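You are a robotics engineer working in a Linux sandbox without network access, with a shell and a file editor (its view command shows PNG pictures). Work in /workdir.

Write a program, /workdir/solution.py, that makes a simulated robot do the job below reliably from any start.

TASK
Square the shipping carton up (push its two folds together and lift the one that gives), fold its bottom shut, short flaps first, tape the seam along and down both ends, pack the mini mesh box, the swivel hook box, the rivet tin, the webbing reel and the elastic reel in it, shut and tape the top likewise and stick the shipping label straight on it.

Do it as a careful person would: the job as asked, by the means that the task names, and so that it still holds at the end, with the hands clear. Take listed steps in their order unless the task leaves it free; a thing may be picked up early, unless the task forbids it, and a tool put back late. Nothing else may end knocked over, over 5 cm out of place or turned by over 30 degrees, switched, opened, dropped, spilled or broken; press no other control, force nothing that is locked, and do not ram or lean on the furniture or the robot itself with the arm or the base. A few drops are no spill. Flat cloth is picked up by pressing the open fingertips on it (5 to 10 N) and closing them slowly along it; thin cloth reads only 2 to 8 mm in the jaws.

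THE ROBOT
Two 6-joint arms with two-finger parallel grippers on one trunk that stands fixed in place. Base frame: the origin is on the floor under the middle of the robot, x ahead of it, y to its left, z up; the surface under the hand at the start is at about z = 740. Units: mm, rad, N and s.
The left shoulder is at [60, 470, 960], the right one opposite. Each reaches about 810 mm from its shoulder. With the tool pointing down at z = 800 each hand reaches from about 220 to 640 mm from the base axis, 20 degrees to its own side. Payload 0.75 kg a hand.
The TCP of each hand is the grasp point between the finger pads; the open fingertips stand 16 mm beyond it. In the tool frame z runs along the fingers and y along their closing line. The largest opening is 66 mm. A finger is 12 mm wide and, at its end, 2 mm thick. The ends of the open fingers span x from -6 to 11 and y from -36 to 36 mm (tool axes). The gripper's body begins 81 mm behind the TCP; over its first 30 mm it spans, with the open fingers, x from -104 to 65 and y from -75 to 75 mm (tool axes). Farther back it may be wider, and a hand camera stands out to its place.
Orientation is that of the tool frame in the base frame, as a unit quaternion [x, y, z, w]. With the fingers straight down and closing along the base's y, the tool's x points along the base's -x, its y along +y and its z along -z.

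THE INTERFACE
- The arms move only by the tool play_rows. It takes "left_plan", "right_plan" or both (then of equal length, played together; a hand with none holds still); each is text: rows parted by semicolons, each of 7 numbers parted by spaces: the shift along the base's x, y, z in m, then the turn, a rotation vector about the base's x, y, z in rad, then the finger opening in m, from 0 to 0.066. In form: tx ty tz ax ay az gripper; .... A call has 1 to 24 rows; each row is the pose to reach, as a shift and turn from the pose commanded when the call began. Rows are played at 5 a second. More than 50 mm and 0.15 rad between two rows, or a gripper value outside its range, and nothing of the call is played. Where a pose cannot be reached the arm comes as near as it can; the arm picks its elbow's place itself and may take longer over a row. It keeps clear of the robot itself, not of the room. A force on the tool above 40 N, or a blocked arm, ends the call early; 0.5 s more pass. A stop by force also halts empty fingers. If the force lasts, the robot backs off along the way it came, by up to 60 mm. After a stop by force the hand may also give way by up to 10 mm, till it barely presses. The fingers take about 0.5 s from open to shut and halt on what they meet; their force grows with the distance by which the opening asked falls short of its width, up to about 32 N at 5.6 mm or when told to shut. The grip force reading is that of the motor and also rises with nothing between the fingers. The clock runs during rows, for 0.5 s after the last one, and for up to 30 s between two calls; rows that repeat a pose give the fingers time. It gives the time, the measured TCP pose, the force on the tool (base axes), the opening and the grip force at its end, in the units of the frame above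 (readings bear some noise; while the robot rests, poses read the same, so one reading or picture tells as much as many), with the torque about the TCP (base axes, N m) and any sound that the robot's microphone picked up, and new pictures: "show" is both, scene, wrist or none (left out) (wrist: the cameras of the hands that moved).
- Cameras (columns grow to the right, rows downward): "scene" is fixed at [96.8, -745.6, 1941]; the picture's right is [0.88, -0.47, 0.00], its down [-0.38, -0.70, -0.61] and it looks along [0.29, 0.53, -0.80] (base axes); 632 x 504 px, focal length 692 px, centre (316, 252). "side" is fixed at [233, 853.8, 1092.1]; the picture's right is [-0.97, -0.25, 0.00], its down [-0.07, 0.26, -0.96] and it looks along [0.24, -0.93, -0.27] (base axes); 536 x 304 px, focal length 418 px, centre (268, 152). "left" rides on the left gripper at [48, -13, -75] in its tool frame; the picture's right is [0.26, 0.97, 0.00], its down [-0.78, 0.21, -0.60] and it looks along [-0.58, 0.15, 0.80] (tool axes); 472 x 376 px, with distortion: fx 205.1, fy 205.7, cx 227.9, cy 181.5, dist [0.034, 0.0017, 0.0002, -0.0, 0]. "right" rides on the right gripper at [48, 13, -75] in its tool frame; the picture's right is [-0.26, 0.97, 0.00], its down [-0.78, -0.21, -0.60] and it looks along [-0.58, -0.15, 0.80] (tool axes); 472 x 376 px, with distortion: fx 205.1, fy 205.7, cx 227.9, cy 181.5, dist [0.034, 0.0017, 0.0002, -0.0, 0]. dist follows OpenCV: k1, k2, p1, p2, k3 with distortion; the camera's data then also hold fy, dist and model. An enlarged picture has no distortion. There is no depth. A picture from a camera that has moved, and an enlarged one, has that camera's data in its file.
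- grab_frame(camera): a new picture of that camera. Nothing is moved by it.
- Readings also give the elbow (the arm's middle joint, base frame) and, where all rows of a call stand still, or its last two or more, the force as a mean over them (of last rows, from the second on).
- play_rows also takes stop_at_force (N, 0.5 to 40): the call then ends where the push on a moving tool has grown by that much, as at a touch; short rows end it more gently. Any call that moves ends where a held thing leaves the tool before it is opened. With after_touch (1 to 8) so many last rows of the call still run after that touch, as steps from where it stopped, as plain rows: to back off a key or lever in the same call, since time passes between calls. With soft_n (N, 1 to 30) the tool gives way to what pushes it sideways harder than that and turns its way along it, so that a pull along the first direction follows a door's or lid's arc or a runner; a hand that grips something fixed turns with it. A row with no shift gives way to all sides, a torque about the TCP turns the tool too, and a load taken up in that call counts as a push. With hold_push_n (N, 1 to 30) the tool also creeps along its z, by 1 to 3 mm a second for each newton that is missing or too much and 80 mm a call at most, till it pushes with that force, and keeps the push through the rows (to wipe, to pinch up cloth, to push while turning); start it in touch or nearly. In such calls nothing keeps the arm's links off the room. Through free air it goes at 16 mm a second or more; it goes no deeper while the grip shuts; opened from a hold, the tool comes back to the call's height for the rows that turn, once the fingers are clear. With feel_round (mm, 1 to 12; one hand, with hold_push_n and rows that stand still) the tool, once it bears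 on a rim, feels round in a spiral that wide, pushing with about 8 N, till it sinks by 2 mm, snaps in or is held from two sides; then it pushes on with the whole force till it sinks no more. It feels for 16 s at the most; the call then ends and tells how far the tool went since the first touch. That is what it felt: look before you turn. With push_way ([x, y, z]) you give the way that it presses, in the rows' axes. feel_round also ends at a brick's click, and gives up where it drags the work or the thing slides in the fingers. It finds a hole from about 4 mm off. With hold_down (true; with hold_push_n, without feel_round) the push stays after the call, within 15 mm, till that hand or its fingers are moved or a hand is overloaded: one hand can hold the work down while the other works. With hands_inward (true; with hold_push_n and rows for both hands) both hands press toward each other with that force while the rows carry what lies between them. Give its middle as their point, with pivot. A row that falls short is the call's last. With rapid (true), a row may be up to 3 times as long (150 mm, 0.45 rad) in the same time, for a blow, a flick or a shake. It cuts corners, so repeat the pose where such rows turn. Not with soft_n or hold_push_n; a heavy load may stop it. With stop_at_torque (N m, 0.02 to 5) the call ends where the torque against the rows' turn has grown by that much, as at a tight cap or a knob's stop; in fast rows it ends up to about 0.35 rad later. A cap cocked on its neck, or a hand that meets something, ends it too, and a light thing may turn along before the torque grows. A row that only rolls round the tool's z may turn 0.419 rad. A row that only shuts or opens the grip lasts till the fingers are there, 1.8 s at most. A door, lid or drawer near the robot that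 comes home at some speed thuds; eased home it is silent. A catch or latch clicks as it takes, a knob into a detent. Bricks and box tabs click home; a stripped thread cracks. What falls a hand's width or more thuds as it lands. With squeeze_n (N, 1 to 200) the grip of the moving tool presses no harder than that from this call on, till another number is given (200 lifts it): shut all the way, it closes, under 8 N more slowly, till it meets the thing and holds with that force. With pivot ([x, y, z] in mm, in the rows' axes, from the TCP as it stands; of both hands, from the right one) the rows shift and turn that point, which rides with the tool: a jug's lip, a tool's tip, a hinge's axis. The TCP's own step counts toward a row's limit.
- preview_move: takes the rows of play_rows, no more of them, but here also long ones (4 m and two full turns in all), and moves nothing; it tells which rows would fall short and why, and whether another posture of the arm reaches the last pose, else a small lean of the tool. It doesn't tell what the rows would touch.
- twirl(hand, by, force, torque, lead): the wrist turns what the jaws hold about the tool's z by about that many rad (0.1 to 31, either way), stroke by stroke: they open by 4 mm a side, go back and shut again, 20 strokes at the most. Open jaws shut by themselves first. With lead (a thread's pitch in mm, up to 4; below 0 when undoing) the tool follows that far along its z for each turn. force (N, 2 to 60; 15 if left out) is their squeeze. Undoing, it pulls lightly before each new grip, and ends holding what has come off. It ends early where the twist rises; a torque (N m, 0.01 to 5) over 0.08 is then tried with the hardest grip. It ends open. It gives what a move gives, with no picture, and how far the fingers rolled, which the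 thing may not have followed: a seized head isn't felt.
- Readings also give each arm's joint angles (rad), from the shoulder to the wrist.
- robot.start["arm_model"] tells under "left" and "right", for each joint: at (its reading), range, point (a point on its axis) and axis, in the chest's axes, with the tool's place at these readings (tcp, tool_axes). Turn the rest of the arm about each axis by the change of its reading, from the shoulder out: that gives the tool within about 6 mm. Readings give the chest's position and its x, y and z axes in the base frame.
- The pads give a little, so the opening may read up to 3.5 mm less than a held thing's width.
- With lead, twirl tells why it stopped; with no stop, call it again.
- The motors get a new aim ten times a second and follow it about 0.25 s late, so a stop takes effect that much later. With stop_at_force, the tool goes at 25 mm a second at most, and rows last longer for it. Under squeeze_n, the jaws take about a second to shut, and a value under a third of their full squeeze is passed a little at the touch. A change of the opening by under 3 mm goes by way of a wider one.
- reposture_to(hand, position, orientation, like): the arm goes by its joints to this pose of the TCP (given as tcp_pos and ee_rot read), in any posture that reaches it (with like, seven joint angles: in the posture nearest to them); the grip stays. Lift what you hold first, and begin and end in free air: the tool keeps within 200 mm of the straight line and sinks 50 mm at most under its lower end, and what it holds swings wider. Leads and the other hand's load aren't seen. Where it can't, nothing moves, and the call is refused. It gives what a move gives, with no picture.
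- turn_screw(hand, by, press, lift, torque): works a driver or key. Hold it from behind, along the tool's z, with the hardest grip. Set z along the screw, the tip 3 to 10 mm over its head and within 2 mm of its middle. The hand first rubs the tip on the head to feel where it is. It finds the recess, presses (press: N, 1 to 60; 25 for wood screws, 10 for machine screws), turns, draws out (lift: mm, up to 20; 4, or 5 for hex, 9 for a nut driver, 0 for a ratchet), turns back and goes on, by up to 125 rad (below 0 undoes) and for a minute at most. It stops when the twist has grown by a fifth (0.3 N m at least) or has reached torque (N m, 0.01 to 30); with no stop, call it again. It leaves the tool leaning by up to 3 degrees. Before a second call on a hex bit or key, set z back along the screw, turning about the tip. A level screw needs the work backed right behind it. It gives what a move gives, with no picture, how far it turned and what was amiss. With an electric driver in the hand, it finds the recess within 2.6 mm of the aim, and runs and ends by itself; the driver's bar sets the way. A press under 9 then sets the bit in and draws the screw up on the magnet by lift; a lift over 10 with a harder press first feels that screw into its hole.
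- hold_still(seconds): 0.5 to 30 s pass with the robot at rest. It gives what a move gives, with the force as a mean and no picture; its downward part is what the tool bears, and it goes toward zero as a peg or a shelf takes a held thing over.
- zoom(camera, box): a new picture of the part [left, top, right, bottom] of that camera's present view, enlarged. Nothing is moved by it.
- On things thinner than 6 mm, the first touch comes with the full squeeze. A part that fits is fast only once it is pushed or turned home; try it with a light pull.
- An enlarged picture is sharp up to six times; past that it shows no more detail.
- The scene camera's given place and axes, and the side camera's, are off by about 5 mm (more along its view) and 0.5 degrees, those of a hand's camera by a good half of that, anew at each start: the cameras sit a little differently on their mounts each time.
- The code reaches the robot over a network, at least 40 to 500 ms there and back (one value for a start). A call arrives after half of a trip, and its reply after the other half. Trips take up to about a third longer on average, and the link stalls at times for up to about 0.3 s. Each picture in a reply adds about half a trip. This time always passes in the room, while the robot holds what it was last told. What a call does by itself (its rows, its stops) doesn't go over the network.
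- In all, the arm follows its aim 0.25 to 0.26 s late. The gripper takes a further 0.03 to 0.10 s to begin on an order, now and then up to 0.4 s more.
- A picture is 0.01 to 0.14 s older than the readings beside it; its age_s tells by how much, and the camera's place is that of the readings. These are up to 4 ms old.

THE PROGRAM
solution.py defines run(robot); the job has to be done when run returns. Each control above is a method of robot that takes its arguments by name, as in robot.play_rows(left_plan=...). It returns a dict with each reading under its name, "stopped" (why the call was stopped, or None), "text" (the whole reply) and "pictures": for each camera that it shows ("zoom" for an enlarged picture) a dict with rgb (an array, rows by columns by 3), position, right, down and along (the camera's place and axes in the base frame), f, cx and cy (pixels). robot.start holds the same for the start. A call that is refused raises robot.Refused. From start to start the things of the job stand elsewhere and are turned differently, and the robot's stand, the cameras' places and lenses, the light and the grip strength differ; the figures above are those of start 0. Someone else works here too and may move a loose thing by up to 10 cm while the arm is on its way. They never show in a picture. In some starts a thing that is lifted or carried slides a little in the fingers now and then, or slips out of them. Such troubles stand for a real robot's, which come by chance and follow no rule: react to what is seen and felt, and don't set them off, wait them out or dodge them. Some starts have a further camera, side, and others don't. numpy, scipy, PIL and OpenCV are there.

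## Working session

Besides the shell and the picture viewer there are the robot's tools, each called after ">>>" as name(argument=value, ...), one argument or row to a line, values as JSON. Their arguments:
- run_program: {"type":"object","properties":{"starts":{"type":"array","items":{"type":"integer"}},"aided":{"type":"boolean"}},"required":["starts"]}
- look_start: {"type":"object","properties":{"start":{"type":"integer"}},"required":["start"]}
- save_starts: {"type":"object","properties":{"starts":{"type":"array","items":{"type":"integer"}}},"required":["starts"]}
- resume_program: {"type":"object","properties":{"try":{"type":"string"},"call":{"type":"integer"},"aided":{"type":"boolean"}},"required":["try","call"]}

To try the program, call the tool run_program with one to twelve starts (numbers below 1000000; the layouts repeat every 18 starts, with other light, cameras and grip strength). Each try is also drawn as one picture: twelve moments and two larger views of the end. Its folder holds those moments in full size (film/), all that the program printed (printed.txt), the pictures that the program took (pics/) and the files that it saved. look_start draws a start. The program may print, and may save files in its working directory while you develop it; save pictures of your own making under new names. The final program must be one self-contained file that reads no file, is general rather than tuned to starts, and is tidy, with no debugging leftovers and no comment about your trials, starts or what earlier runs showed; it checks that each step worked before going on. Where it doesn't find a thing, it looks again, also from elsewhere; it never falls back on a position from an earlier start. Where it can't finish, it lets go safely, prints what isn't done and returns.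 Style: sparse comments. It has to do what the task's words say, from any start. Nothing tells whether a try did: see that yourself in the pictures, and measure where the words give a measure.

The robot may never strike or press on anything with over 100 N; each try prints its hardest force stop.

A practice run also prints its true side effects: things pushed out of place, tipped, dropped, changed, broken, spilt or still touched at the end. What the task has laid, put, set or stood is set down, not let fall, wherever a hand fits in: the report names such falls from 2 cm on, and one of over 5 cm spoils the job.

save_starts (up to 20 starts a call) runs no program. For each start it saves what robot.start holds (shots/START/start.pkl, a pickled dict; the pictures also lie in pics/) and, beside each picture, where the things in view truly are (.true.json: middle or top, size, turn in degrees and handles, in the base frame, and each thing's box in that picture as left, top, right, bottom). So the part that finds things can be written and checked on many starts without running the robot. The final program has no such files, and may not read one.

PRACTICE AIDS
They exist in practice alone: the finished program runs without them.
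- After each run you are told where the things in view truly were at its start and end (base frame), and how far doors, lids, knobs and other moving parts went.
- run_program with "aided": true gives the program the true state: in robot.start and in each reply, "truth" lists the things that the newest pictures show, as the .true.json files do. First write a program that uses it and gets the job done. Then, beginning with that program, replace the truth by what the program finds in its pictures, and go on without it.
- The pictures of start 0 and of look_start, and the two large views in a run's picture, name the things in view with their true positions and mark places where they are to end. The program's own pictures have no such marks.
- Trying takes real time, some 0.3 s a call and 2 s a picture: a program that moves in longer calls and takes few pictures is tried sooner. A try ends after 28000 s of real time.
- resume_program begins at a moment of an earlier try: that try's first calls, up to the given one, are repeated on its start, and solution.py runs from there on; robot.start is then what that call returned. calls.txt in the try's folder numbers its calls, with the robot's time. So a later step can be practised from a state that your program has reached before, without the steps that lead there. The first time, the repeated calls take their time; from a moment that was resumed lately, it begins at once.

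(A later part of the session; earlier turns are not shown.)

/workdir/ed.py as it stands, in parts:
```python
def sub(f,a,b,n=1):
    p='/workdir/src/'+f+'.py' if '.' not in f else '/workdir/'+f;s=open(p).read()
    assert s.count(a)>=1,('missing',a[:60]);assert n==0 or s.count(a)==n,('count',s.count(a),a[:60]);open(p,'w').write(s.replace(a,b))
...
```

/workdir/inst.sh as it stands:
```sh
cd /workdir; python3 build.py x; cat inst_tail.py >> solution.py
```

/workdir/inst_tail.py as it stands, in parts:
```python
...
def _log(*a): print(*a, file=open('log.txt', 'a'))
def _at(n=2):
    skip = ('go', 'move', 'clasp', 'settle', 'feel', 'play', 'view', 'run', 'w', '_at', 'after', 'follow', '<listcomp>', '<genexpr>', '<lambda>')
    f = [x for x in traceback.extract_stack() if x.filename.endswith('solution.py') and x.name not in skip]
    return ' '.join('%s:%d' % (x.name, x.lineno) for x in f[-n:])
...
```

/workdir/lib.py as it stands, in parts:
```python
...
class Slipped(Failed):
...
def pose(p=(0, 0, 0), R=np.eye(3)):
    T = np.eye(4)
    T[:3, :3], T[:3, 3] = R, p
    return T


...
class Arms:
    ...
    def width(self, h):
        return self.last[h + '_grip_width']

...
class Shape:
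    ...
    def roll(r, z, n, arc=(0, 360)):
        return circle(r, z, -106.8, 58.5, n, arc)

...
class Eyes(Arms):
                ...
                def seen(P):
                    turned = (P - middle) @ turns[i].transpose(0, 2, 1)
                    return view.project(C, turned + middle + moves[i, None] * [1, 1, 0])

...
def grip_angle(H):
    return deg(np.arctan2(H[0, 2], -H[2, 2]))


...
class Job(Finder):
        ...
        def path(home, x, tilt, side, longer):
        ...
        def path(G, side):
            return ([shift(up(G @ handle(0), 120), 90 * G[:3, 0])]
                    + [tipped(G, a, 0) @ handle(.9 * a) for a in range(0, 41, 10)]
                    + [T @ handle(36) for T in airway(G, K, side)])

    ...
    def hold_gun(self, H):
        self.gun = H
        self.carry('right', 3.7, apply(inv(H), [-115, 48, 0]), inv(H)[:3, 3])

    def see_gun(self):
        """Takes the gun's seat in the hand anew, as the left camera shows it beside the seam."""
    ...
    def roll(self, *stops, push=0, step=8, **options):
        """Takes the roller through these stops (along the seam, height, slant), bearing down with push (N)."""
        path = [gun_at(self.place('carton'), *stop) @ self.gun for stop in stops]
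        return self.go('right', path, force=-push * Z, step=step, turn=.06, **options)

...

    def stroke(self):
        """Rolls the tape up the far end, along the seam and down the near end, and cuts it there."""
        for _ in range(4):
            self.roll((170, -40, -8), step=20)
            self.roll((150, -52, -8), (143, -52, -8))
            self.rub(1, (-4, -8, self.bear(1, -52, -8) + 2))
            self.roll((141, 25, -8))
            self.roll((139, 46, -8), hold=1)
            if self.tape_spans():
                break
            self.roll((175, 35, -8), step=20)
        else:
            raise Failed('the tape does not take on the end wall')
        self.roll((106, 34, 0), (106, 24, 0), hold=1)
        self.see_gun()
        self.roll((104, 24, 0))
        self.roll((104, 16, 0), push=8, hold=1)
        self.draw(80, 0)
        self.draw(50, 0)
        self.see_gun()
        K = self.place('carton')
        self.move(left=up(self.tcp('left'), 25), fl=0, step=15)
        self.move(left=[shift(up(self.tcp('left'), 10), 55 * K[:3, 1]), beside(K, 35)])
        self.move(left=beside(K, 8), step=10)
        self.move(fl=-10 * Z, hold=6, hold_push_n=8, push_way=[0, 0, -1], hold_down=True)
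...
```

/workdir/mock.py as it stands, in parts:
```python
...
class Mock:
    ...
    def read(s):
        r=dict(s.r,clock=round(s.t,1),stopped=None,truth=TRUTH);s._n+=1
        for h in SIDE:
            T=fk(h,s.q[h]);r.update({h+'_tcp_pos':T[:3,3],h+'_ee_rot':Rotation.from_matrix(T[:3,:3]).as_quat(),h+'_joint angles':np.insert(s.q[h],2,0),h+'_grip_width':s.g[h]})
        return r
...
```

```bash
cd /workdir && python3 - <<'E'
from ed import sub
sub('src/g_tape.py', '''        self.roll((106, 34, 0), (106, 24, 0), hold=1)
        self.see_gun()
        self.roll((104, 24, 0))
''', '''        self.cross_edge()
        self.roll((104, 24, 0))
''')
sub('src/g_tape.py', '''    def stroke(self):
''', '''    def cross_edge(self):
        """Takes the roller over the far edge; a gun that has slid in the fingers is drawn back and raised till seen."""
        over, H = ((106, 34, 0), (106, 24, 0)), self.gun
        self.roll(*over, hold=1)
        if self.see_gun():
            return
        for slide in range(0, 73, 12):
            self.hold_gun(pose(-slide * X) @ H)
            self.roll((146, 28, 0), hold=1)
            if self.see_gun():
                self.roll((139, 42, -4), *over, hold=1)
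                if self.see_gun():
                    return
        self.hold_gun(H)
        raise Slipped('the tape gun has slid in the hand')

    def stroke(self):
''')
E
cat ed.py; cat > test_tail.py <<'E'

# ---- fault injection
import os
_mode = dict(n=0)
_init = Job.__init__
def _i(s, robot):
    _init(s, robot)
    k = int(os.path.basename(os.getcwd()).split('start')[-1]) if 'start' in os.path.basename(os.getcwd()) else int(robot.start['left_tcp_pos'][0] * 10)
    _mode['v'] = ['long50', 'b50', 'long50', 'b30', 'long35', 'false'][k % 6]
    _log('mode', _mode['v'], os.getcwd())
Job.__init__ = _i
_handle = handle
def handle(angle, x=-194):
    return _handle(angle, x - (int(_mode['v'][4:]) - 4 if _mode['v'].startswith('long') and _mode.get('taking') else 0))
_take = Job.take_gun
def _t(s, K):
    _mode['taking'] = True
    try: return _take(s, K)
    finally: _mode['taking'] = False
Job.take_gun = _t
_see = Job.see_gun
def _s(s):
    if _mode.pop('miss', False):
        _log('forced miss'); return False
    H = s.gun[:3, 3].round()
    r = _see(s)
    _log('%.0f' % s.last['clock'], '   see_gun', r, 'share %.2f' % s.share, H, '->', s.gun[:3, 3].round(), 'a%.0f' % grip_angle(s.gun), 'g %.1f' % s.width('right'), np.round(s.last['right_wrist_force']), _at(2))
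    return r
Job.see_gun = _s
_cross = Job.cross_edge
def _c(s):
    _mode['n'] += 1
    _log('true seat', s.gun[:3, 3].round())
    if _mode['n'] == 1:
        if _mode['v'] == 'false': _mode['miss'] = True
        else:
            s.hold_gun(pose(int(_mode['v'][-2:]) * X) @ s.gun)
            s.roll((141, 46, -8), hold=1)
    _cross(s)
Job.cross_edge = _c
_steps = Job.steps
Job.steps = lambda s: _steps(s)[:7]
E
sh inst.sh; cat test_tail.py >> solution.py; python3 -c "import ast;ast.parse(open('solution.py').read())"; awk 'length>120' lib.py; grep -n "Job(robot)\|def __init__" lib.py
```

```text
def sub(f,a,b,n=1):
    p='/workdir/src/'+f+'.py' if '.' not in f else '/workdir/'+f;s=open(p).read()
    assert s.count(a)>=1,('missing',a[:60]);assert n==0 or s.count(a)==n,('count',s.count(a),a[:60]);open(p,'w').write(s.replace(a,b))
def between(f,a,b,new):
    p='/workdir/src/'+f+'.py' if '.' not in f else '/workdir/'+f;s=open(p).read();i=s.index(a);j=s.index(b,i+1) if b else len(s);open(p,'w').write(s[:i]+new+s[j:])
306:    def __init__(self, robot):
564:    def __init__(self, edges, spots={}, panels=(), slack=.6):
715:    def __init__(self, camera, picture, q=None):
806:    def __init__(self):
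824:    def __init__(self, robot):
1190:    def __init__(self, robot):
2286:    job = Job(robot)
```

>>> run_program(
  starts=[201,202,203,204,205,206,207,208,209,210,211,212],
  aided=true,
)

```text
start 201: the program ran to its end; ended at 736 s after 358 calls; force stops 6, the hardest at 46 N; side effects: picking tray was pushed out of place; picture: runs/113_start201/film.png
truly, at the start (base frame, mm): mini mesh box middle [550.0, 313.0, 762.0], turned 96.0 degrees; shipping carton inside top [445.0, 18.0, 828.0], turned -120.0 degrees; swivel hook box middle [639.0, 277.0, 757.0], turned 96.0 degrees; rivet tin middle [629.0, 379.0, 756.0], turned 96.0 degrees; webbing reel middle [726.0, 281.0, 759.0], turned 96.0 degrees; elastic reel middle [716.0, 381.0, 765.0], turned 96.0 degrees; shipping label middle [697.0, -386.0, 815.0], turned -78.0 degrees; shipping carton back bottom flap middle [319.0, -105.0, 752.0], turned to 0.0 degrees (shut 90.0, open 0.0); shipping carton right bottom flap middle [305.0, -138.0, 745.0], turned to -0.0 degrees (shut 90.0, open 0.0); shipping carton back wall middle [400.0, -152.0, 752.0], turned to 178.0 degrees (shut 90.0, open 0.0); shipping carton front bottom flap middle [402.0, 42.0, 742.0], turned to 0.0 degrees (shut 90.0, open 0.0); shipping carton left bottom flap middle [423.0, 71.0, 749.0], turned to 0.0 degrees (shut 90.0, open 0.0); shipping carton right wall middle [383.0, -182.0, 745.0], turned to 2.0 degrees (shut 90.0, open 0.0); shipping carton left wall middle [501.0, 27.0, 749.0], turned to 2.0 degrees (shut 90.0, open 0.0); shipping carton back top flap middle [482.0, -198.0, 752.0], turned to 0.0 degrees (shut 90.0, open 0.0); shipping carton right top flap middle [461.0, -227.0, 745.0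], turned to -0.0 degrees (shut 90.0, open 0.0)
truly, at the end (base frame, mm): shipping carton middle [403.0, 74.0, 876.0], turned -111.0 degrees; mini mesh box middle [396.0, 372.0, 762.0], turned 96.0 degrees; shipping carton inside top [484.0, 42.0, 921.0], turned -111.0 degrees; swivel hook box middle [485.0, 337.0, 757.0], turned 96.0 degrees; rivet tin middle [474.0, 438.0, 756.0], turned 96.0 degrees; webbing reel middle [572.0, 341.0, 759.0], turned 96.0 degrees; elastic reel middle [561.0, 441.0, 765.0], turned 96.0 degrees; shipping label middle [597.0, -365.0, 740.0], turned -109.0 degrees; blue tape gun middle [441.0, -397.0, 769.0], turned 6.0 degrees; shipping carton left bottom flap middle [510.0, 113.0, 924.0], turned to 89.2 degrees (shut 90.0, open 0.0); shipping carton left wall middle [527.0, 153.0, 876.0], turned to 87.7 degrees (shut 90.0, open 0.0); shipping carton front bottom flap middle [435.0, 61.0, 953.0], turned to 53.6 degrees (shut 90.0, open 0.0); picking tray middle [485.0, 382.0, 746.0], turned 96.0 degrees; shipping carton right wall middle [438.0, -74.0, 876.0], turned to 87.7 degrees (shut 90.0, open 0.0); shipping carton right bottom flap middle [455.0, -34.0, 924.0], turned to 88.8 degrees (shut 90.0, open 0.0); shipping carton left top flap middle [526.0, 152.0, 786.0], turned to 1.1 degrees (shut 90.0, open 0.0)
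truly, parts that move: shipping carton back bottom flap turns from 90 (shut) to 0 (open) degrees: 0 at the start, -1.5 to 90.3 on the way, 47.2 at the end; shipping carton right bottom flap turns from 90 (shut) to 0 (open) degrees: -0 at the start, -0 to 142.2 on the way, 88.8 at the end; shipping carton back wall turns from 90 (shut) to 0 (open) degrees: 178 at the start, 45 to 178 on the way, 92.2 at the end; shipping carton front bottom flap turns from 90 (shut) to 0 (open) degrees: 0 at the start, -0.9 to 90.7 on the way, 53.6 at the end; shipping carton left bottom flap turns from 90 (shut) to 0 (open) degrees: 0 at the start, 0 to 146.9 on the way, 89.2 at the end; shipping carton right wall turns from 90 (shut) to 0 (open) degrees: 2 at the start, 2 to 135 on the way, 87.7 at the end; shipping carton left wall turns from 90 (shut) to 0 (open) degrees: 2 at the start, 2 to 135 on the way, 87.7 at the end; shipping carton back top flap turns from 90 (shut) to 0 (open) degrees: 0 at the start, -1.5 to 2.6 on the way, 0.9 at the end
Stopped: the right hand cannot reach [ 485. -406.  891.]. Not done: taping the bottom.

start 202: the program ran to its end; ended at 885 s after 443 calls; force stops 0; side effects: picking tray was pushed out of place; picture: runs/113_start202/film.png
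truly, at the start (base frame, mm): shipping carton middle [401.0, -1.0, 742.0], turned -95.0 degrees; mini mesh box middle [512.0, 334.0, 762.0], turned 74.0 degrees; shipping carton inside top [356.0, 4.0, 828.0], turned -95.0 degrees; swivel hook box middle [582.0, 267.0, 757.0], turned 74.0 degrees; rivet tin middle [609.0, 365.0, 756.0], turned 74.0 degrees; webbing reel middle [664.0, 239.0, 759.0], turned 74.0 degrees; elastic reel middle [691.0, 335.0, 765.0], turned 74.0 degrees; shipping label middle [657.0, -380.0, 815.0], turned -90.0 degrees; shipping carton back bottom flap middle [291.0, -161.0, 752.0], turned to 0.0 degrees (shut 90.0, open 0.0); shipping carton back wall middle [385.0, -170.0, 752.0], turned to 178.0 degrees (shut 90.0, open 0.0); shipping carton front bottom flap middle [307.0, 8.0, 742.0], turned to 0.0 degrees (shut 90.0, open 0.0); navy mesh sample middle [359.0, 655.0, 757.0]; shipping carton left bottom flap middle [314.0, 43.0, 749.0], turned to 0.0 degrees (shut 90.0, open 0.0); shipping carton right bottom flap middle [292.0, -196.0, 745.0], turned to -0.0 degrees (shut 90.0, open 0.0); shipping carton left wall middle [404.0, 34.0, 749.0], turned to 2.0 degrees (shut 90.0, open 0.0); shipping carton right wall middle [381.0, -205.0, 745.0], turned to 2.0 degrees (shut 90.0, open 0.0)
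truly, at the end (base frame, mm): shipping carton middle [309.0, -91.0, 876.0], turned -31.0 degrees; mini mesh box middle [407.0, 417.0, 764.0], turned 75.0 degrees; shipping carton inside top [353.0, -16.0, 921.0], turned -31.0 degrees; swivel hook box middle [477.0, 352.0, 758.0], turned 75.0 degrees; rivet tin middle [503.0, 451.0, 757.0], turned 75.0 degrees; webbing reel middle [560.0, 325.0, 759.0], turned 75.0 degrees; elastic reel middle [585.0, 422.0, 765.0], turned 75.0 degrees; shipping label middle [657.0, -380.0, 815.0], turned -90.0 degrees; blue tape gun middle [416.0, -382.0, 769.0], turned 0.0 degrees; shipping carton front bottom flap middle [331.0, -54.0, 927.0], turned to 90.2 degrees (shut 90.0, open 0.0); shipping carton right bottom flap middle [424.0, -57.0, 923.0], turned to 90.0 degrees (shut 90.0, open 0.0); picking tray middle [493.0, 395.0, 747.0], turned 75.0 degrees; shipping carton right wall middle [461.0, -80.0, 876.0], turned to 87.8 degrees (shut 90.0, open 0.0); shipping carton back wall middle [403.0, 55.0, 876.0], turned to 92.2 degrees (shut 90.0, open 0.0); shipping carton back bottom flap middle [381.0, 18.0, 927.0], turned to 90.3 degrees (shut 90.0, open 0.0); shipping carton left bottom flap middle [287.0, 21.0, 923.0], turned to 90.0 degrees (shut 90.0, open 0.0)
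truly, parts that move: shipping carton back bottom flap turns from 90 (shut) to 0 (open) degrees: 0 at the start, -1.5 to 90.3 on the way, 90.3 at the end; shipping carton back wall turns from 90 (shut) to 0 (open) degrees: 178 at the start, 45 to 178 on the way, 92.2 at the end; shipping carton front bottom flap turns from 90 (shut) to 0 (open) degrees: 0 at the start, -0.9 to 90.3 on the way, 90.2 at the end; shipping carton left bottom flap turns from 90 (shut) to 0 (open) degrees: 0 at the start, 0 to 145.6 on the way, 90 at the end; shipping carton right bottom flap turns from 90 (shut) to 0 (open) degrees: -0 at the start, -0 to 141.7 on the way, 90 at the end; shipping carton left wall turns from 90 (shut) to 0 (open) degrees: 2 at the start, 2 to 135 on the way, 87.8 at the end; shipping carton right wall turns from 90 (shut) to 0 (open) degrees: 2 at the start, 2 to 135 on the way, 87.8 at the end; shipping carton back top flap turns from 90 (shut) to 0 (open) degrees: 0 at the start, -1.5 to 3.3 on the way, 1 at the end
The carton is packed and labelled.

start 203: the program ran to its end; ended at 777 s after 409 calls; force stops 0; side effects: picking tray was pushed out of place; picture: runs/113_start203/film.png
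truly, at the start (base frame, mm): shipping carton middle [315.0, -4.0, 742.0], turned -85.0 degrees; mini mesh box middle [648.0, 250.0, 762.0], turned -86.0 degrees; shipping carton inside top [270.0, -8.0, 828.0], turned -85.0 degrees; swivel hook box middle [560.0, 290.0, 757.0], turned -86.0 degrees; rivet tin middle [567.0, 188.0, 756.0], turned -86.0 degrees; webbing reel middle [473.0, 289.0, 759.0], turned -86.0 degrees; elastic reel middle [479.0, 189.0, 765.0], turned -86.0 degrees; shipping label middle [706.0, -410.0, 815.0], turned -89.0 degrees; shipping carton back wall middle [329.0, -174.0, 752.0], turned to 178.0 degrees (shut 90.0, open 0.0); shipping carton back top flap middle [423.0, -166.0, 752.0], turned to 0.0 degrees (shut 90.0, open 0.0); shipping carton right wall middle [332.0, -209.0, 745.0], turned to 2.0 degrees (shut 90.0, open 0.0); shipping carton back bottom flap middle [236.0, -182.0, 752.0], turned to 0.0 degrees (shut 90.0, open 0.0); shipping carton left wall middle [312.0, 31.0, 749.0], turned to 2.0 degrees (shut 90.0, open 0.0); shipping carton front top flap middle [408.0, 3.0, 742.0], turned to 0.0 degrees (shut 90.0, open 0.0); shipping carton right top flap middle [422.0, -201.0, 745.0], turned to -0.0 degrees (shut 90.0, open 0.0); shipping carton left top flap middle [402.0, 38.0, 749.0], turned to 0.0 degrees (shut 90.0, open 0.0)
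truly, at the end (base frame, mm): shipping carton middle [314.0, -78.0, 876.0], turned -30.0 degrees; mini mesh box middle [569.0, 371.0, 762.0], turned -86.0 degrees; shipping carton inside top [357.0, -3.0, 921.0], turned -30.0 degrees; swivel hook box middle [481.0, 410.0, 757.0], turned -86.0 degrees; rivet tin middle [489.0, 308.0, 756.0], turned -86.0 degrees; webbing reel middle [394.0, 409.0, 759.0], turned -86.0 degrees; elastic reel middle [401.0, 309.0, 765.0], turned -86.0 degrees; shipping label middle [706.0, -410.0, 815.0], turned -89.0 degrees; picking tray middle [479.0, 365.0, 746.0], turned -86.0 degrees; blue tape gun middle [484.0, -379.0, 769.0], turned -20.0 degrees; shipping carton back wall middle [404.0, 70.0, 876.0], turned to 91.5 degrees (shut 90.0, open 0.0); shipping carton front bottom flap middle [335.0, -41.0, 927.0], turned to 90.2 degrees (shut 90.0, open 0.0); shipping carton back bottom flap middle [383.0, 33.0, 927.0], turned to 90.3 degrees (shut 90.0, open 0.0); shipping carton left bottom flap middle [290.0, 34.0, 923.0], turned to 90.0 degrees (shut 90.0, open 0.0); shipping carton right bottom flap middle [428.0, -42.0, 923.0], turned to 90.0 degrees (shut 90.0, open 0.0); shipping carton left wall middle [253.0, 57.0, 876.0], turned to 88.5 degrees (shut 90.0, open 0.0)
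truly, parts that move: shipping carton back wall turns from 90 (shut) to 0 (open) degrees: 178 at the start, 45 to 178 on the way, 91.5 at the end; shipping carton back top flap turns from 90 (shut) to 0 (open) degrees: 0 at the start, -0.6 to 2 on the way, 2 at the end; shipping carton right wall turns from 90 (shut) to 0 (open) degrees: 2 at the start, 2 to 135 on the way, 88.5 at the end; shipping carton back bottom flap turns from 90 (shut) to 0 (open) degrees: 0 at the start, -1.4 to 90.3 on the way, 90.3 at the end; shipping carton left wall turns from 90 (shut) to 0 (open) degrees: 2 at the start, 2 to 135 on the way, 88.5 at the end; shipping carton front top flap turns from 90 (shut) to 0 (open) degrees: 0 at the start, 0 to 3.3 on the way, 0.5 at the end; shipping carton right top flap turns from 90 (shut) to 0 (open) degrees: -0 at the start, -0 to -0 on the way, -0 at the end; shipping carton left top flap turns from 90 (shut) to 0 (open) degrees: 0 at the start, 0 to 0 on the way, 0 at the end
The carton is packed and labelled.

start 204: the program ran to its end; ended at 913 s after 414 calls; force stops 0; side effects: picking tray was pushed out of place; picture: runs/113_start204/film.png
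truly, at the start (base frame, mm): shipping carton middle [405.0, 79.0, 742.0], turned -94.0 degrees; mini mesh box middle [651.0, 349.0, 762.0], turned -87.0 degrees; shipping carton inside top [360.0, 82.0, 828.0], turned -94.0 degrees; swivel hook box middle [563.0, 389.0, 757.0], turned -87.0 degrees; rivet tin middle [569.0, 287.0, 756.0], turned -87.0 degrees; webbing reel middle [476.0, 389.0, 759.0], turned -87.0 degrees; elastic reel middle [482.0, 289.0, 765.0], turned -87.0 degrees; shipping label middle [689.0, -343.0, 815.0], turned -91.0 degrees; shipping carton back bottom flap middle [299.0, -84.0, 752.0], turned to 0.0 degrees (shut 90.0, open 0.0); shipping carton back wall middle [393.0, -90.0, 752.0], turned to 178.0 degrees (shut 90.0, open 0.0); shipping carton left bottom flap middle [317.0, 120.0, 749.0], turned to 0.0 degrees (shut 90.0, open 0.0); shipping carton front bottom flap middle [311.0, 86.0, 742.0], turned to 0.0 degrees (shut 90.0, open 0.0); shipping carton left wall middle [407.0, 114.0, 749.0], turned to 2.0 degrees (shut 90.0, open 0.0); shipping carton back top flap middle [487.0, -97.0, 752.0], turned to 0.0 degrees (shut 90.0, open 0.0); shipping carton left top flap middle [497.0, 108.0, 749.0], turned to 0.0 degrees (shut 90.0, open 0.0); picking tray middle [561.0, 344.0, 746.0], turned -87.0 degrees
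truly, at the end (base frame, mm): shipping carton middle [283.0, 98.0, 876.0], turned -73.0 degrees; mini mesh box middle [586.0, 403.0, 762.0], turned -87.0 degrees; shipping carton inside top [366.0, 123.0, 921.0], turned -73.0 degrees; swivel hook box middle [499.0, 443.0, 757.0], turned -87.0 degrees; rivet tin middle [505.0, 341.0, 756.0], turned -87.0 degrees; webbing reel middle [412.0, 444.0, 759.0], turned -87.0 degrees; elastic reel middle [417.0, 344.0, 765.0], turned -87.0 degrees; shipping label middle [596.0, -301.0, 740.0], turned -134.0 degrees; shipping carton left bottom flap middle [343.0, 195.0, 924.0], turned to 88.7 degrees (shut 90.0, open 0.0); shipping carton left wall middle [332.0, 237.0, 876.0], turned to 87.8 degrees (shut 90.0, open 0.0); shipping carton back bottom flap middle [417.0, 132.0, 953.0], turned to 53.4 degrees (shut 90.0, open 0.0); shipping carton front bottom flap middle [312.0, 107.0, 957.0], turned to 45.9 degrees (shut 90.0, open 0.0); shipping carton left top flap middle [332.0, 237.0, 787.0], turned to 0.0 degrees (shut 90.0, open 0.0); shipping carton back wall middle [451.0, 142.0, 876.0], turned to 92.2 degrees (shut 90.0, open 0.0); blue tape gun middle [432.0, -310.0, 769.0], turned -5.0 degrees; picking tray middle [497.0, 398.0, 746.0], turned -87.0 degrees
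truly, parts that move: shipping carton back bottom flap turns from 90 (shut) to 0 (open) degrees: 0 at the start, -1.5 to 90.3 on the way, 53.4 at the end; shipping carton back wall turns from 90 (shut) to 0 (open) degrees: 178 at the start, 45 to 178 on the way, 92.2 at the end; shipping carton left bottom flap turns from 90 (shut) to 0 (open) degrees: 0 at the start, 0 to 145.9 on the way, 88.7 at the end; shipping carton front bottom flap turns from 90 (shut) to 0 (open) degrees: 0 at the start, -1 to 90.3 on the way, 45.9 at the end; shipping carton left wall turns from 90 (shut) to 0 (open) degrees: 2 at the start, 2 to 135.1 on the way, 87.8 at the end; shipping carton back top flap turns from 90 (shut) to 0 (open) degrees: 0 at the start, -0.5 to 2.5 on the way, 0.8 at the end; shipping carton left top flap turns from 90 (shut) to 0 (open) degrees: 0 at the start, 0 to 0 on the way, 0 at the end; shipping carton front top flap turns from 90 (shut) to 0 (open) degrees: 0 at the start, -0.4 to 2.6 on the way, -0.1 at the end
Stopped: the left hand cannot reach [509. 134. 928.]. Not done: taping the bottom.

start 205: the program ran to its end; ended at 816 s after 435 calls; force stops 0; side effects: none; picture: runs/113_start205/film.png
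truly, at the start (base frame, mm): shipping carton middle [479.0, 42.0, 742.0], turned -102.0 degrees; mini mesh box middle [376.0, 383.0, 762.0], turned 80.0 degrees; shipping carton inside top [435.0, 52.0, 828.0], turned -102.0 degrees; swivel hook box middle [452.0, 324.0, 757.0], turned 80.0 degrees; rivet tin middle [470.0, 424.0, 756.0], turned 80.0 degrees; webbing reel middle [536.0, 303.0, 759.0], turned 80.0 degrees; elastic reel middle [554.0, 402.0, 765.0], turned 80.0 degrees; shipping label middle [716.0, -348.0, 815.0], turned -89.0 degrees; shipping carton back bottom flap middle [351.0, -104.0, 752.0], turned to 0.0 degrees (shut 90.0, open 0.0); shipping carton front bottom flap middle [387.0, 62.0, 742.0], turned to 0.0 degrees (shut 90.0, open 0.0); shipping carton left bottom flap middle [398.0, 96.0, 749.0], turned to 0.0 degrees (shut 90.0, open 0.0); shipping carton back wall middle [443.0, -124.0, 752.0], turned to 178.0 degrees (shut 90.0, open 0.0); shipping carton left wall middle [486.0, 77.0, 749.0], turned to 2.0 degrees (shut 90.0, open 0.0); shipping carton back top flap middle [534.0, -144.0, 752.0], turned to 0.0 degrees (shut 90.0, open 0.0); shipping carton front top flap middle [571.0, 22.0, 742.0], turned to 0.0 degrees (shut 90.0, open 0.0); shipping carton left top flap middle [574.0, 57.0, 749.0], turned to 0.0 degrees (shut 90.0, open 0.0)
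truly, at the end (base frame, mm): shipping carton middle [307.0, -94.0, 876.0], turned -30.0 degrees; mini mesh box middle [376.0, 383.0, 762.0], turned 80.0 degrees; shipping carton inside top [351.0, -19.0, 921.0], turned -30.0 degrees; swivel hook box middle [452.0, 324.0, 757.0], turned 80.0 degrees; rivet tin middle [470.0, 424.0, 756.0], turned 80.0 degrees; webbing reel middle [536.0, 303.0, 759.0], turned 80.0 degrees; elastic reel middle [554.0, 402.0, 765.0], turned 80.0 degrees; shipping label middle [716.0, -348.0, 815.0], turned -89.0 degrees; blue tape gun middle [463.0, -352.0, 769.0], turned -5.0 degrees; picking tray middle [464.0, 367.0, 746.0], turned 80.0 degrees; shipping carton front bottom flap middle [329.0, -57.0, 927.0], turned to 90.2 degrees (shut 90.0, open 0.0); shipping carton right wall middle [457.0, -81.0, 876.0], turned to 89.1 degrees (shut 90.0, open 0.0); shipping carton back wall middle [397.0, 54.0, 876.0], turned to 90.9 degrees (shut 90.0, open 0.0); shipping carton back bottom flap middle [375.0, 17.0, 927.0], turned to 90.3 degrees (shut 90.0, open 0.0); shipping carton left bottom flap middle [284.0, 20.0, 923.0], turned to 90.0 degrees (shut 90.0, open 0.0); shipping carton front top flap middle [307.0, -94.0, 783.0], turned to -0.3 degrees (shut 90.0, open 0.0)
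truly, parts that move: shipping carton back bottom flap turns from 90 (shut) to 0 (open) degrees: 0 at the start, -1.4 to 90.3 on the way, 90.3 at the end; shipping carton front bottom flap turns from 90 (shut) to 0 (open) degrees: 0 at the start, -1.4 to 90.3 on the way, 90.2 at the end; shipping carton left bottom flap turns from 90 (shut) to 0 (open) degrees: 0 at the start, 0 to 146.2 on the way, 90 at the end; shipping carton back wall turns from 90 (shut) to 0 (open) degrees: 178 at the start, 45 to 178 on the way, 90.9 at the end; shipping carton left wall turns from 90 (shut) to 0 (open) degrees: 2 at the start, 2 to 135 on the way, 89.1 at the end; shipping carton back top flap turns from 90 (shut) to 0 (open) degrees: 0 at the start, -0.4 to 2.5 on the way, 1.2 at the end; shipping carton front top flap turns from 90 (shut) to 0 (open) degrees: 0 at the start, -0.4 to 2.1 on the way, -0.3 at the end; shipping carton left top flap turns from 90 (shut) to 0 (open) degrees: 0 at the start, 0 to 1.3 on the way, 1.2 at the end
The carton is packed and labelled.

start 206: the program ran to its end; ended at 1190 s after 572 calls; force stops 0; side effects: picking tray was pushed out of place; picture: runs/113_start206/film.png
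truly, at the start (base frame, mm): shipping carton middle [452.0, 128.0, 742.0], turned -118.0 degrees; mini mesh box middle [483.0, 398.0, 762.0], turned 93.0 degrees; shipping carton inside top [413.0, 149.0, 828.0], turned -118.0 degrees; swivel hook box middle [570.0, 357.0, 757.0], turned 93.0 degrees; rivet tin middle [565.0, 459.0, 756.0], turned 93.0 degrees; webbing reel middle [658.0, 357.0, 759.0], turned 93.0 degrees; elastic reel middle [653.0, 457.0, 765.0], turned 93.0 degrees; shipping label middle [644.0, -300.0, 815.0], turned -93.0 degrees; shipping carton back bottom flap middle [288.0, 23.0, 752.0], turned to 0.0 degrees (shut 90.0, open 0.0); shipping carton right bottom flap middle [275.0, -10.0, 745.0], turned to -0.0 degrees (shut 90.0, open 0.0); shipping carton back wall middle [371.0, -22.0, 752.0], turned to 178.0 degrees (shut 90.0, open 0.0); shipping carton right wall middle [354.0, -53.0, 745.0], turned to 2.0 degrees (shut 90.0, open 0.0); shipping carton back top flap middle [453.0, -66.0, 752.0], turned to 0.0 degrees (shut 90.0, open 0.0); shipping carton right top flap middle [433.0, -95.0, 745.0], turned to -0.0 degrees (shut 90.0, open 0.0); shipping carton front bottom flap middle [369.0, 173.0, 742.0], turned to 0.0 degrees (shut 90.0, open 0.0); shipping carton left bottom flap middle [390.0, 202.0, 749.0], turned to 0.0 degrees (shut 90.0, open 0.0)
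truly, at the end (base frame, mm): shipping carton middle [314.0, 100.0, 876.0], turned -62.0 degrees; mini mesh box middle [424.0, 429.0, 762.0], turned 94.0 degrees; shipping carton inside top [391.0, 141.0, 921.0], turned -62.0 degrees; swivel hook box middle [499.0, 416.0, 757.0], turned 93.0 degrees; rivet tin middle [495.0, 518.0, 756.0], turned 93.0 degrees; webbing reel middle [586.0, 415.0, 759.0], turned 93.0 degrees; elastic reel middle [582.0, 515.0, 765.0], turned 93.0 degrees; shipping label middle [644.0, -300.0, 815.0], turned -93.0 degrees; shipping carton left bottom flap middle [354.0, 209.0, 924.0], turned to 88.6 degrees (shut 90.0, open 0.0); shipping carton left wall middle [335.0, 247.0, 876.0], turned to 89.0 degrees (shut 90.0, open 0.0); shipping carton back bottom flap middle [439.0, 163.0, 953.0], turned to 52.9 degrees (shut 90.0, open 0.0); shipping carton front bottom flap middle [341.0, 114.0, 958.0], turned to 44.8 degrees (shut 90.0, open 0.0); shipping carton back wall middle [469.0, 179.0, 876.0], turned to 91.0 degrees (shut 90.0, open 0.0); shipping carton left top flap middle [335.0, 247.0, 787.0], turned to 0.0 degrees (shut 90.0, open 0.0); blue tape gun middle [407.0, -294.0, 769.0], turned 28.0 degrees; shipping carton right bottom flap middle [429.0, 70.0, 925.0], turned to 88.2 degrees (shut 90.0, open 0.0)
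truly, parts that move: shipping carton back bottom flap turns from 90 (shut) to 0 (open) degrees: 0 at the start, -1.5 to 89.9 on the way, 52.9 at the end; shipping carton right bottom flap turns from 90 (shut) to 0 (open) degrees: -0 at the start, -0 to 140 on the way, 88.2 at the end; shipping carton back wall turns from 90 (shut) to 0 (open) degrees: 178 at the start, 45 to 178 on the way, 91 at the end; shipping carton right wall turns from 90 (shut) to 0 (open) degrees: 2 at the start, 2 to 135 on the way, 89 at the end; shipping carton back top flap turns from 90 (shut) to 0 (open) degrees: 0 at the start, -1.3 to 3 on the way, -1.3 at the end; shipping carton right top flap turns from 90 (shut) to 0 (open) degrees: -0 at the start, -0 to -0 on the way, 0 at the end; shipping carton front bottom flap turns from 90 (shut) to 0 (open) degrees: 0 at the start, -1.4 to 90.3 on the way, 44.8 at the end; shipping carton left bottom flap turns from 90 (shut) to 0 (open) degrees: 0 at the start, 0 to 146 on the way, 88.6 at the end
Stopped: the right hand cannot reach [ 512.   17. 1021.]. Not done: taping the bottom.

start 207: the program ran to its end; ended at 885 s after 383 calls; force stops 1, the hardest at 46 N; side effects: picking tray was pushed out of place; picture: runs/113_start207/film.png
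truly, at the start (base frame, mm): shipping carton middle [473.0, 58.0, 742.0], turned -86.0 degrees; mini mesh box middle [523.0, 319.0, 762.0], turned -92.0 degrees; shipping carton inside top [428.0, 55.0, 828.0], turned -86.0 degrees; swivel hook box middle [440.0, 368.0, 757.0], turned -92.0 degrees; rivet tin middle [436.0, 266.0, 756.0], turned -92.0 degrees; webbing reel middle [354.0, 376.0, 759.0], turned -92.0 degrees; elastic reel middle [349.0, 276.0, 765.0], turned -92.0 degrees; shipping label middle [671.0, -377.0, 815.0], turned -62.0 degrees; picking tray middle [433.0, 323.0, 746.0], turned -92.0 degrees; shipping carton back bottom flap middle [391.0, -118.0, 752.0], turned to 0.0 degrees (shut 90.0, open 0.0); shipping carton front bottom flap middle [379.0, 52.0, 742.0], turned to 0.0 degrees (shut 90.0, open 0.0); shipping carton left bottom flap middle [380.0, 87.0, 749.0], turned to 0.0 degrees (shut 90.0, open 0.0); shipping carton right bottom flap middle [397.0, -153.0, 745.0], turned to -0.0 degrees (shut 90.0, open 0.0); shipping carton left wall middle [470.0, 93.0, 749.0], turned to 2.0 degrees (shut 90.0, open 0.0); shipping carton left top flap middle [560.0, 100.0, 749.0], turned to 0.0 degrees (shut 90.0, open 0.0); shipping carton back wall middle [484.0, -111.0, 752.0], turned to 178.0 degrees (shut 90.0, open 0.0)
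truly, at the end (base frame, mm): shipping carton middle [360.0, -615.0, 876.0], turned -15.0 degrees; mini mesh box middle [523.0, 412.0, 762.0], turned -92.0 degrees; shipping carton inside top [382.0, -532.0, 921.0], turned -15.0 degrees; swivel hook box middle [440.0, 460.0, 757.0], turned -92.0 degrees; rivet tin middle [435.0, 358.0, 756.0], turned -92.0 degrees; webbing reel middle [353.0, 469.0, 759.0], turned -92.0 degrees; elastic reel middle [349.0, 369.0, 765.0], turned -92.0 degrees; shipping label middle [671.0, -377.0, 815.0], turned -62.0 degrees; shipping carton back bottom flap middle [399.0, -491.0, 927.0], turned to 90.0 degrees (shut 90.0, open 0.0); shipping carton back wall middle [410.0, -449.0, 876.0], turned to 92.0 degrees (shut 90.0, open 0.0); shipping carton left bottom flap middle [309.0, -514.0, 923.0], turned to 89.7 degrees (shut 90.0, open 0.0); shipping carton left wall middle [267.0, -501.0, 876.0], turned to 88.0 degrees (shut 90.0, open 0.0); shipping carton front bottom flap middle [371.0, -574.0, 927.0], turned to 89.7 degrees (shut 90.0, open 0.0); shipping carton right bottom flap middle [462.0, -551.0, 923.0], turned to 89.7 degrees (shut 90.0, open 0.0); shipping carton back top flap middle [410.0, -449.0, 783.0], turned to -0.2 degrees (shut 90.0, open 0.0); blue tape gun middle [411.0, -319.0, 769.0], turned 4.0 degrees
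truly, parts that move: shipping carton back bottom flap turns from 90 (shut) to 0 (open) degrees: 0 at the start, -1.4 to 90.3 on the way, 90 at the end; shipping carton front bottom flap turns from 90 (shut) to 0 (open) degrees: 0 at the start, -1.4 to 90.3 on the way, 89.7 at the end; shipping carton left bottom flap turns from 90 (shut) to 0 (open) degrees: 0 at the start, 0 to 145.5 on the way, 89.7 at the end; shipping carton right bottom flap turns from 90 (shut) to 0 (open) degrees: -0 at the start, -0 to 141.5 on the way, 89.7 at the end; shipping carton left wall turns from 90 (shut) to 0 (open) degrees: 2 at the start, 2 to 135 on the way, 88 at the end; shipping carton left top flap turns from 90 (shut) to 0 (open) degrees: 0 at the start, 0 to 1.4 on the way, 1.4 at the end; shipping carton back wall turns from 90 (shut) to 0 (open) degrees: 178 at the start, 45 to 178 on the way, 92 at the end; shipping carton front top flap turns from 90 (shut) to 0 (open) degrees: 0 at the start, 0 to 3.5 on the way, 3.4 at the end
Stopped: the carton is not to be seen. Not done: taping the bottom.

start 208: the program ran to its end; ended at 602 s after 332 calls; force stops 0; side effects: picking tray was pushed out of place; picture: runs/113_start208/film.png
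truly, at the start (base frame, mm): shipping carton middle [385.0, 102.0, 742.0], turned -102.0 degrees; mini mesh box middle [605.0, 254.0, 762.0], turned 180.0 degrees; shipping carton inside top [341.0, 111.0, 828.0], turned -102.0 degrees; swivel hook box middle [650.0, 339.0, 757.0], turned 180.0 degrees; rivet tin middle [548.0, 339.0, 756.0], turned 180.0 degrees; webbing reel middle [655.0, 426.0, 759.0], turned 180.0 degrees; elastic reel middle [555.0, 426.0, 765.0], turned 180.0 degrees; shipping label middle [607.0, -333.0, 815.0], turned -76.0 degrees; shipping carton back bottom flap middle [258.0, -45.0, 752.0], turned to 0.0 degrees (shut 90.0, open 0.0); shipping carton back wall middle [349.0, -64.0, 752.0], turned to 178.0 degrees (shut 90.0, open 0.0); shipping carton left bottom flap middle [304.0, 155.0, 749.0], turned to 0.0 degrees (shut 90.0, open 0.0); shipping carton left wall middle [392.0, 136.0, 749.0], turned to 2.0 degrees (shut 90.0, open 0.0); shipping carton front bottom flap middle [293.0, 122.0, 742.0], turned to 0.0 degrees (shut 90.0, open 0.0); shipping carton back top flap middle [441.0, -84.0, 752.0], turned to 0.0 degrees (shut 90.0, open 0.0); shipping carton left top flap middle [480.0, 118.0, 749.0], turned to 0.0 degrees (shut 90.0, open 0.0); shipping carton front top flap middle [477.0, 82.0, 742.0], turned to 0.0 degrees (shut 90.0, open 0.0)
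truly, at the end (base frame, mm): shipping carton middle [269.0, 99.0, 876.0], turned -66.0 degrees; mini mesh box middle [539.0, 340.0, 762.0], turned 180.0 degrees; shipping carton inside top [348.0, 135.0, 921.0], turned -66.0 degrees; swivel hook box middle [584.0, 425.0, 757.0], turned 180.0 degrees; rivet tin middle [482.0, 425.0, 756.0], turned 180.0 degrees; webbing reel middle [590.0, 512.0, 759.0], turned 180.0 degrees; elastic reel middle [490.0, 512.0, 765.0], turned -180.0 degrees; shipping label middle [607.0, -333.0, 815.0], turned -76.0 degrees; shipping carton left bottom flap middle [315.0, 204.0, 924.0], turned to 88.8 degrees (shut 90.0, open 0.0); shipping carton left wall middle [299.0, 243.0, 876.0], turned to 87.9 degrees (shut 90.0, open 0.0); shipping carton back bottom flap middle [398.0, 151.0, 953.0], turned to 53.4 degrees (shut 90.0, open 0.0); shipping carton back wall middle [429.0, 166.0, 876.0], turned to 92.1 degrees (shut 90.0, open 0.0); shipping carton front bottom flap middle [298.0, 113.0, 956.0], turned to 48.8 degrees (shut 90.0, open 0.0); shipping carton left top flap middle [299.0, 243.0, 787.0], turned to -0.0 degrees (shut 90.0, open 0.0); blue tape gun middle [355.0, -299.0, 769.0], turned -16.0 degrees; shipping carton right bottom flap middle [383.0, 61.0, 924.0], turned to 88.9 degrees (shut 90.0, open 0.0)
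truly, parts that move: shipping carton back bottom flap turns from 90 (shut) to 0 (open) degrees: 0 at the start, -1.4 to 90.3 on the way, 53.4 at the end; shipping carton back wall turns from 90 (shut) to 0 (open) degrees: 178 at the start, 45 to 178 on the way, 92.1 at the end; shipping carton left bottom flap turns from 90 (shut) to 0 (open) degrees: 0 at the start, 0 to 146.3 on the way, 88.8 at the end; shipping carton left wall turns from 90 (shut) to 0 (open) degrees: 2 at the start, 2 to 135 on the way, 87.9 at the end; shipping carton front bottom flap turns from 90 (shut) to 0 (open) degrees: 0 at the start, -1.4 to 90.3 on the way, 48.8 at the end; shipping carton back top flap turns from 90 (shut) to 0 (open) degrees: 0 at the start, 0 to 2.1 on the way, 1 at the end; shipping carton left top flap turns from 90 (shut) to 0 (open) degrees: 0 at the start, 0 to 0 on the way, -0 at the end; shipping carton front top flap turns from 90 (shut) to 0 (open) degrees: 0 at the start, 0 to 3.8 on the way, 0.1 at the end
Stopped: the right hand cannot reach [ 460.  -19. 1021.]. Not done: taping the bottom.

start 209: the program ran to its end; ended at 574 s after 312 calls; force stops 0; side effects: picking tray was pushed out of place; picture: runs/113_start209/film.png
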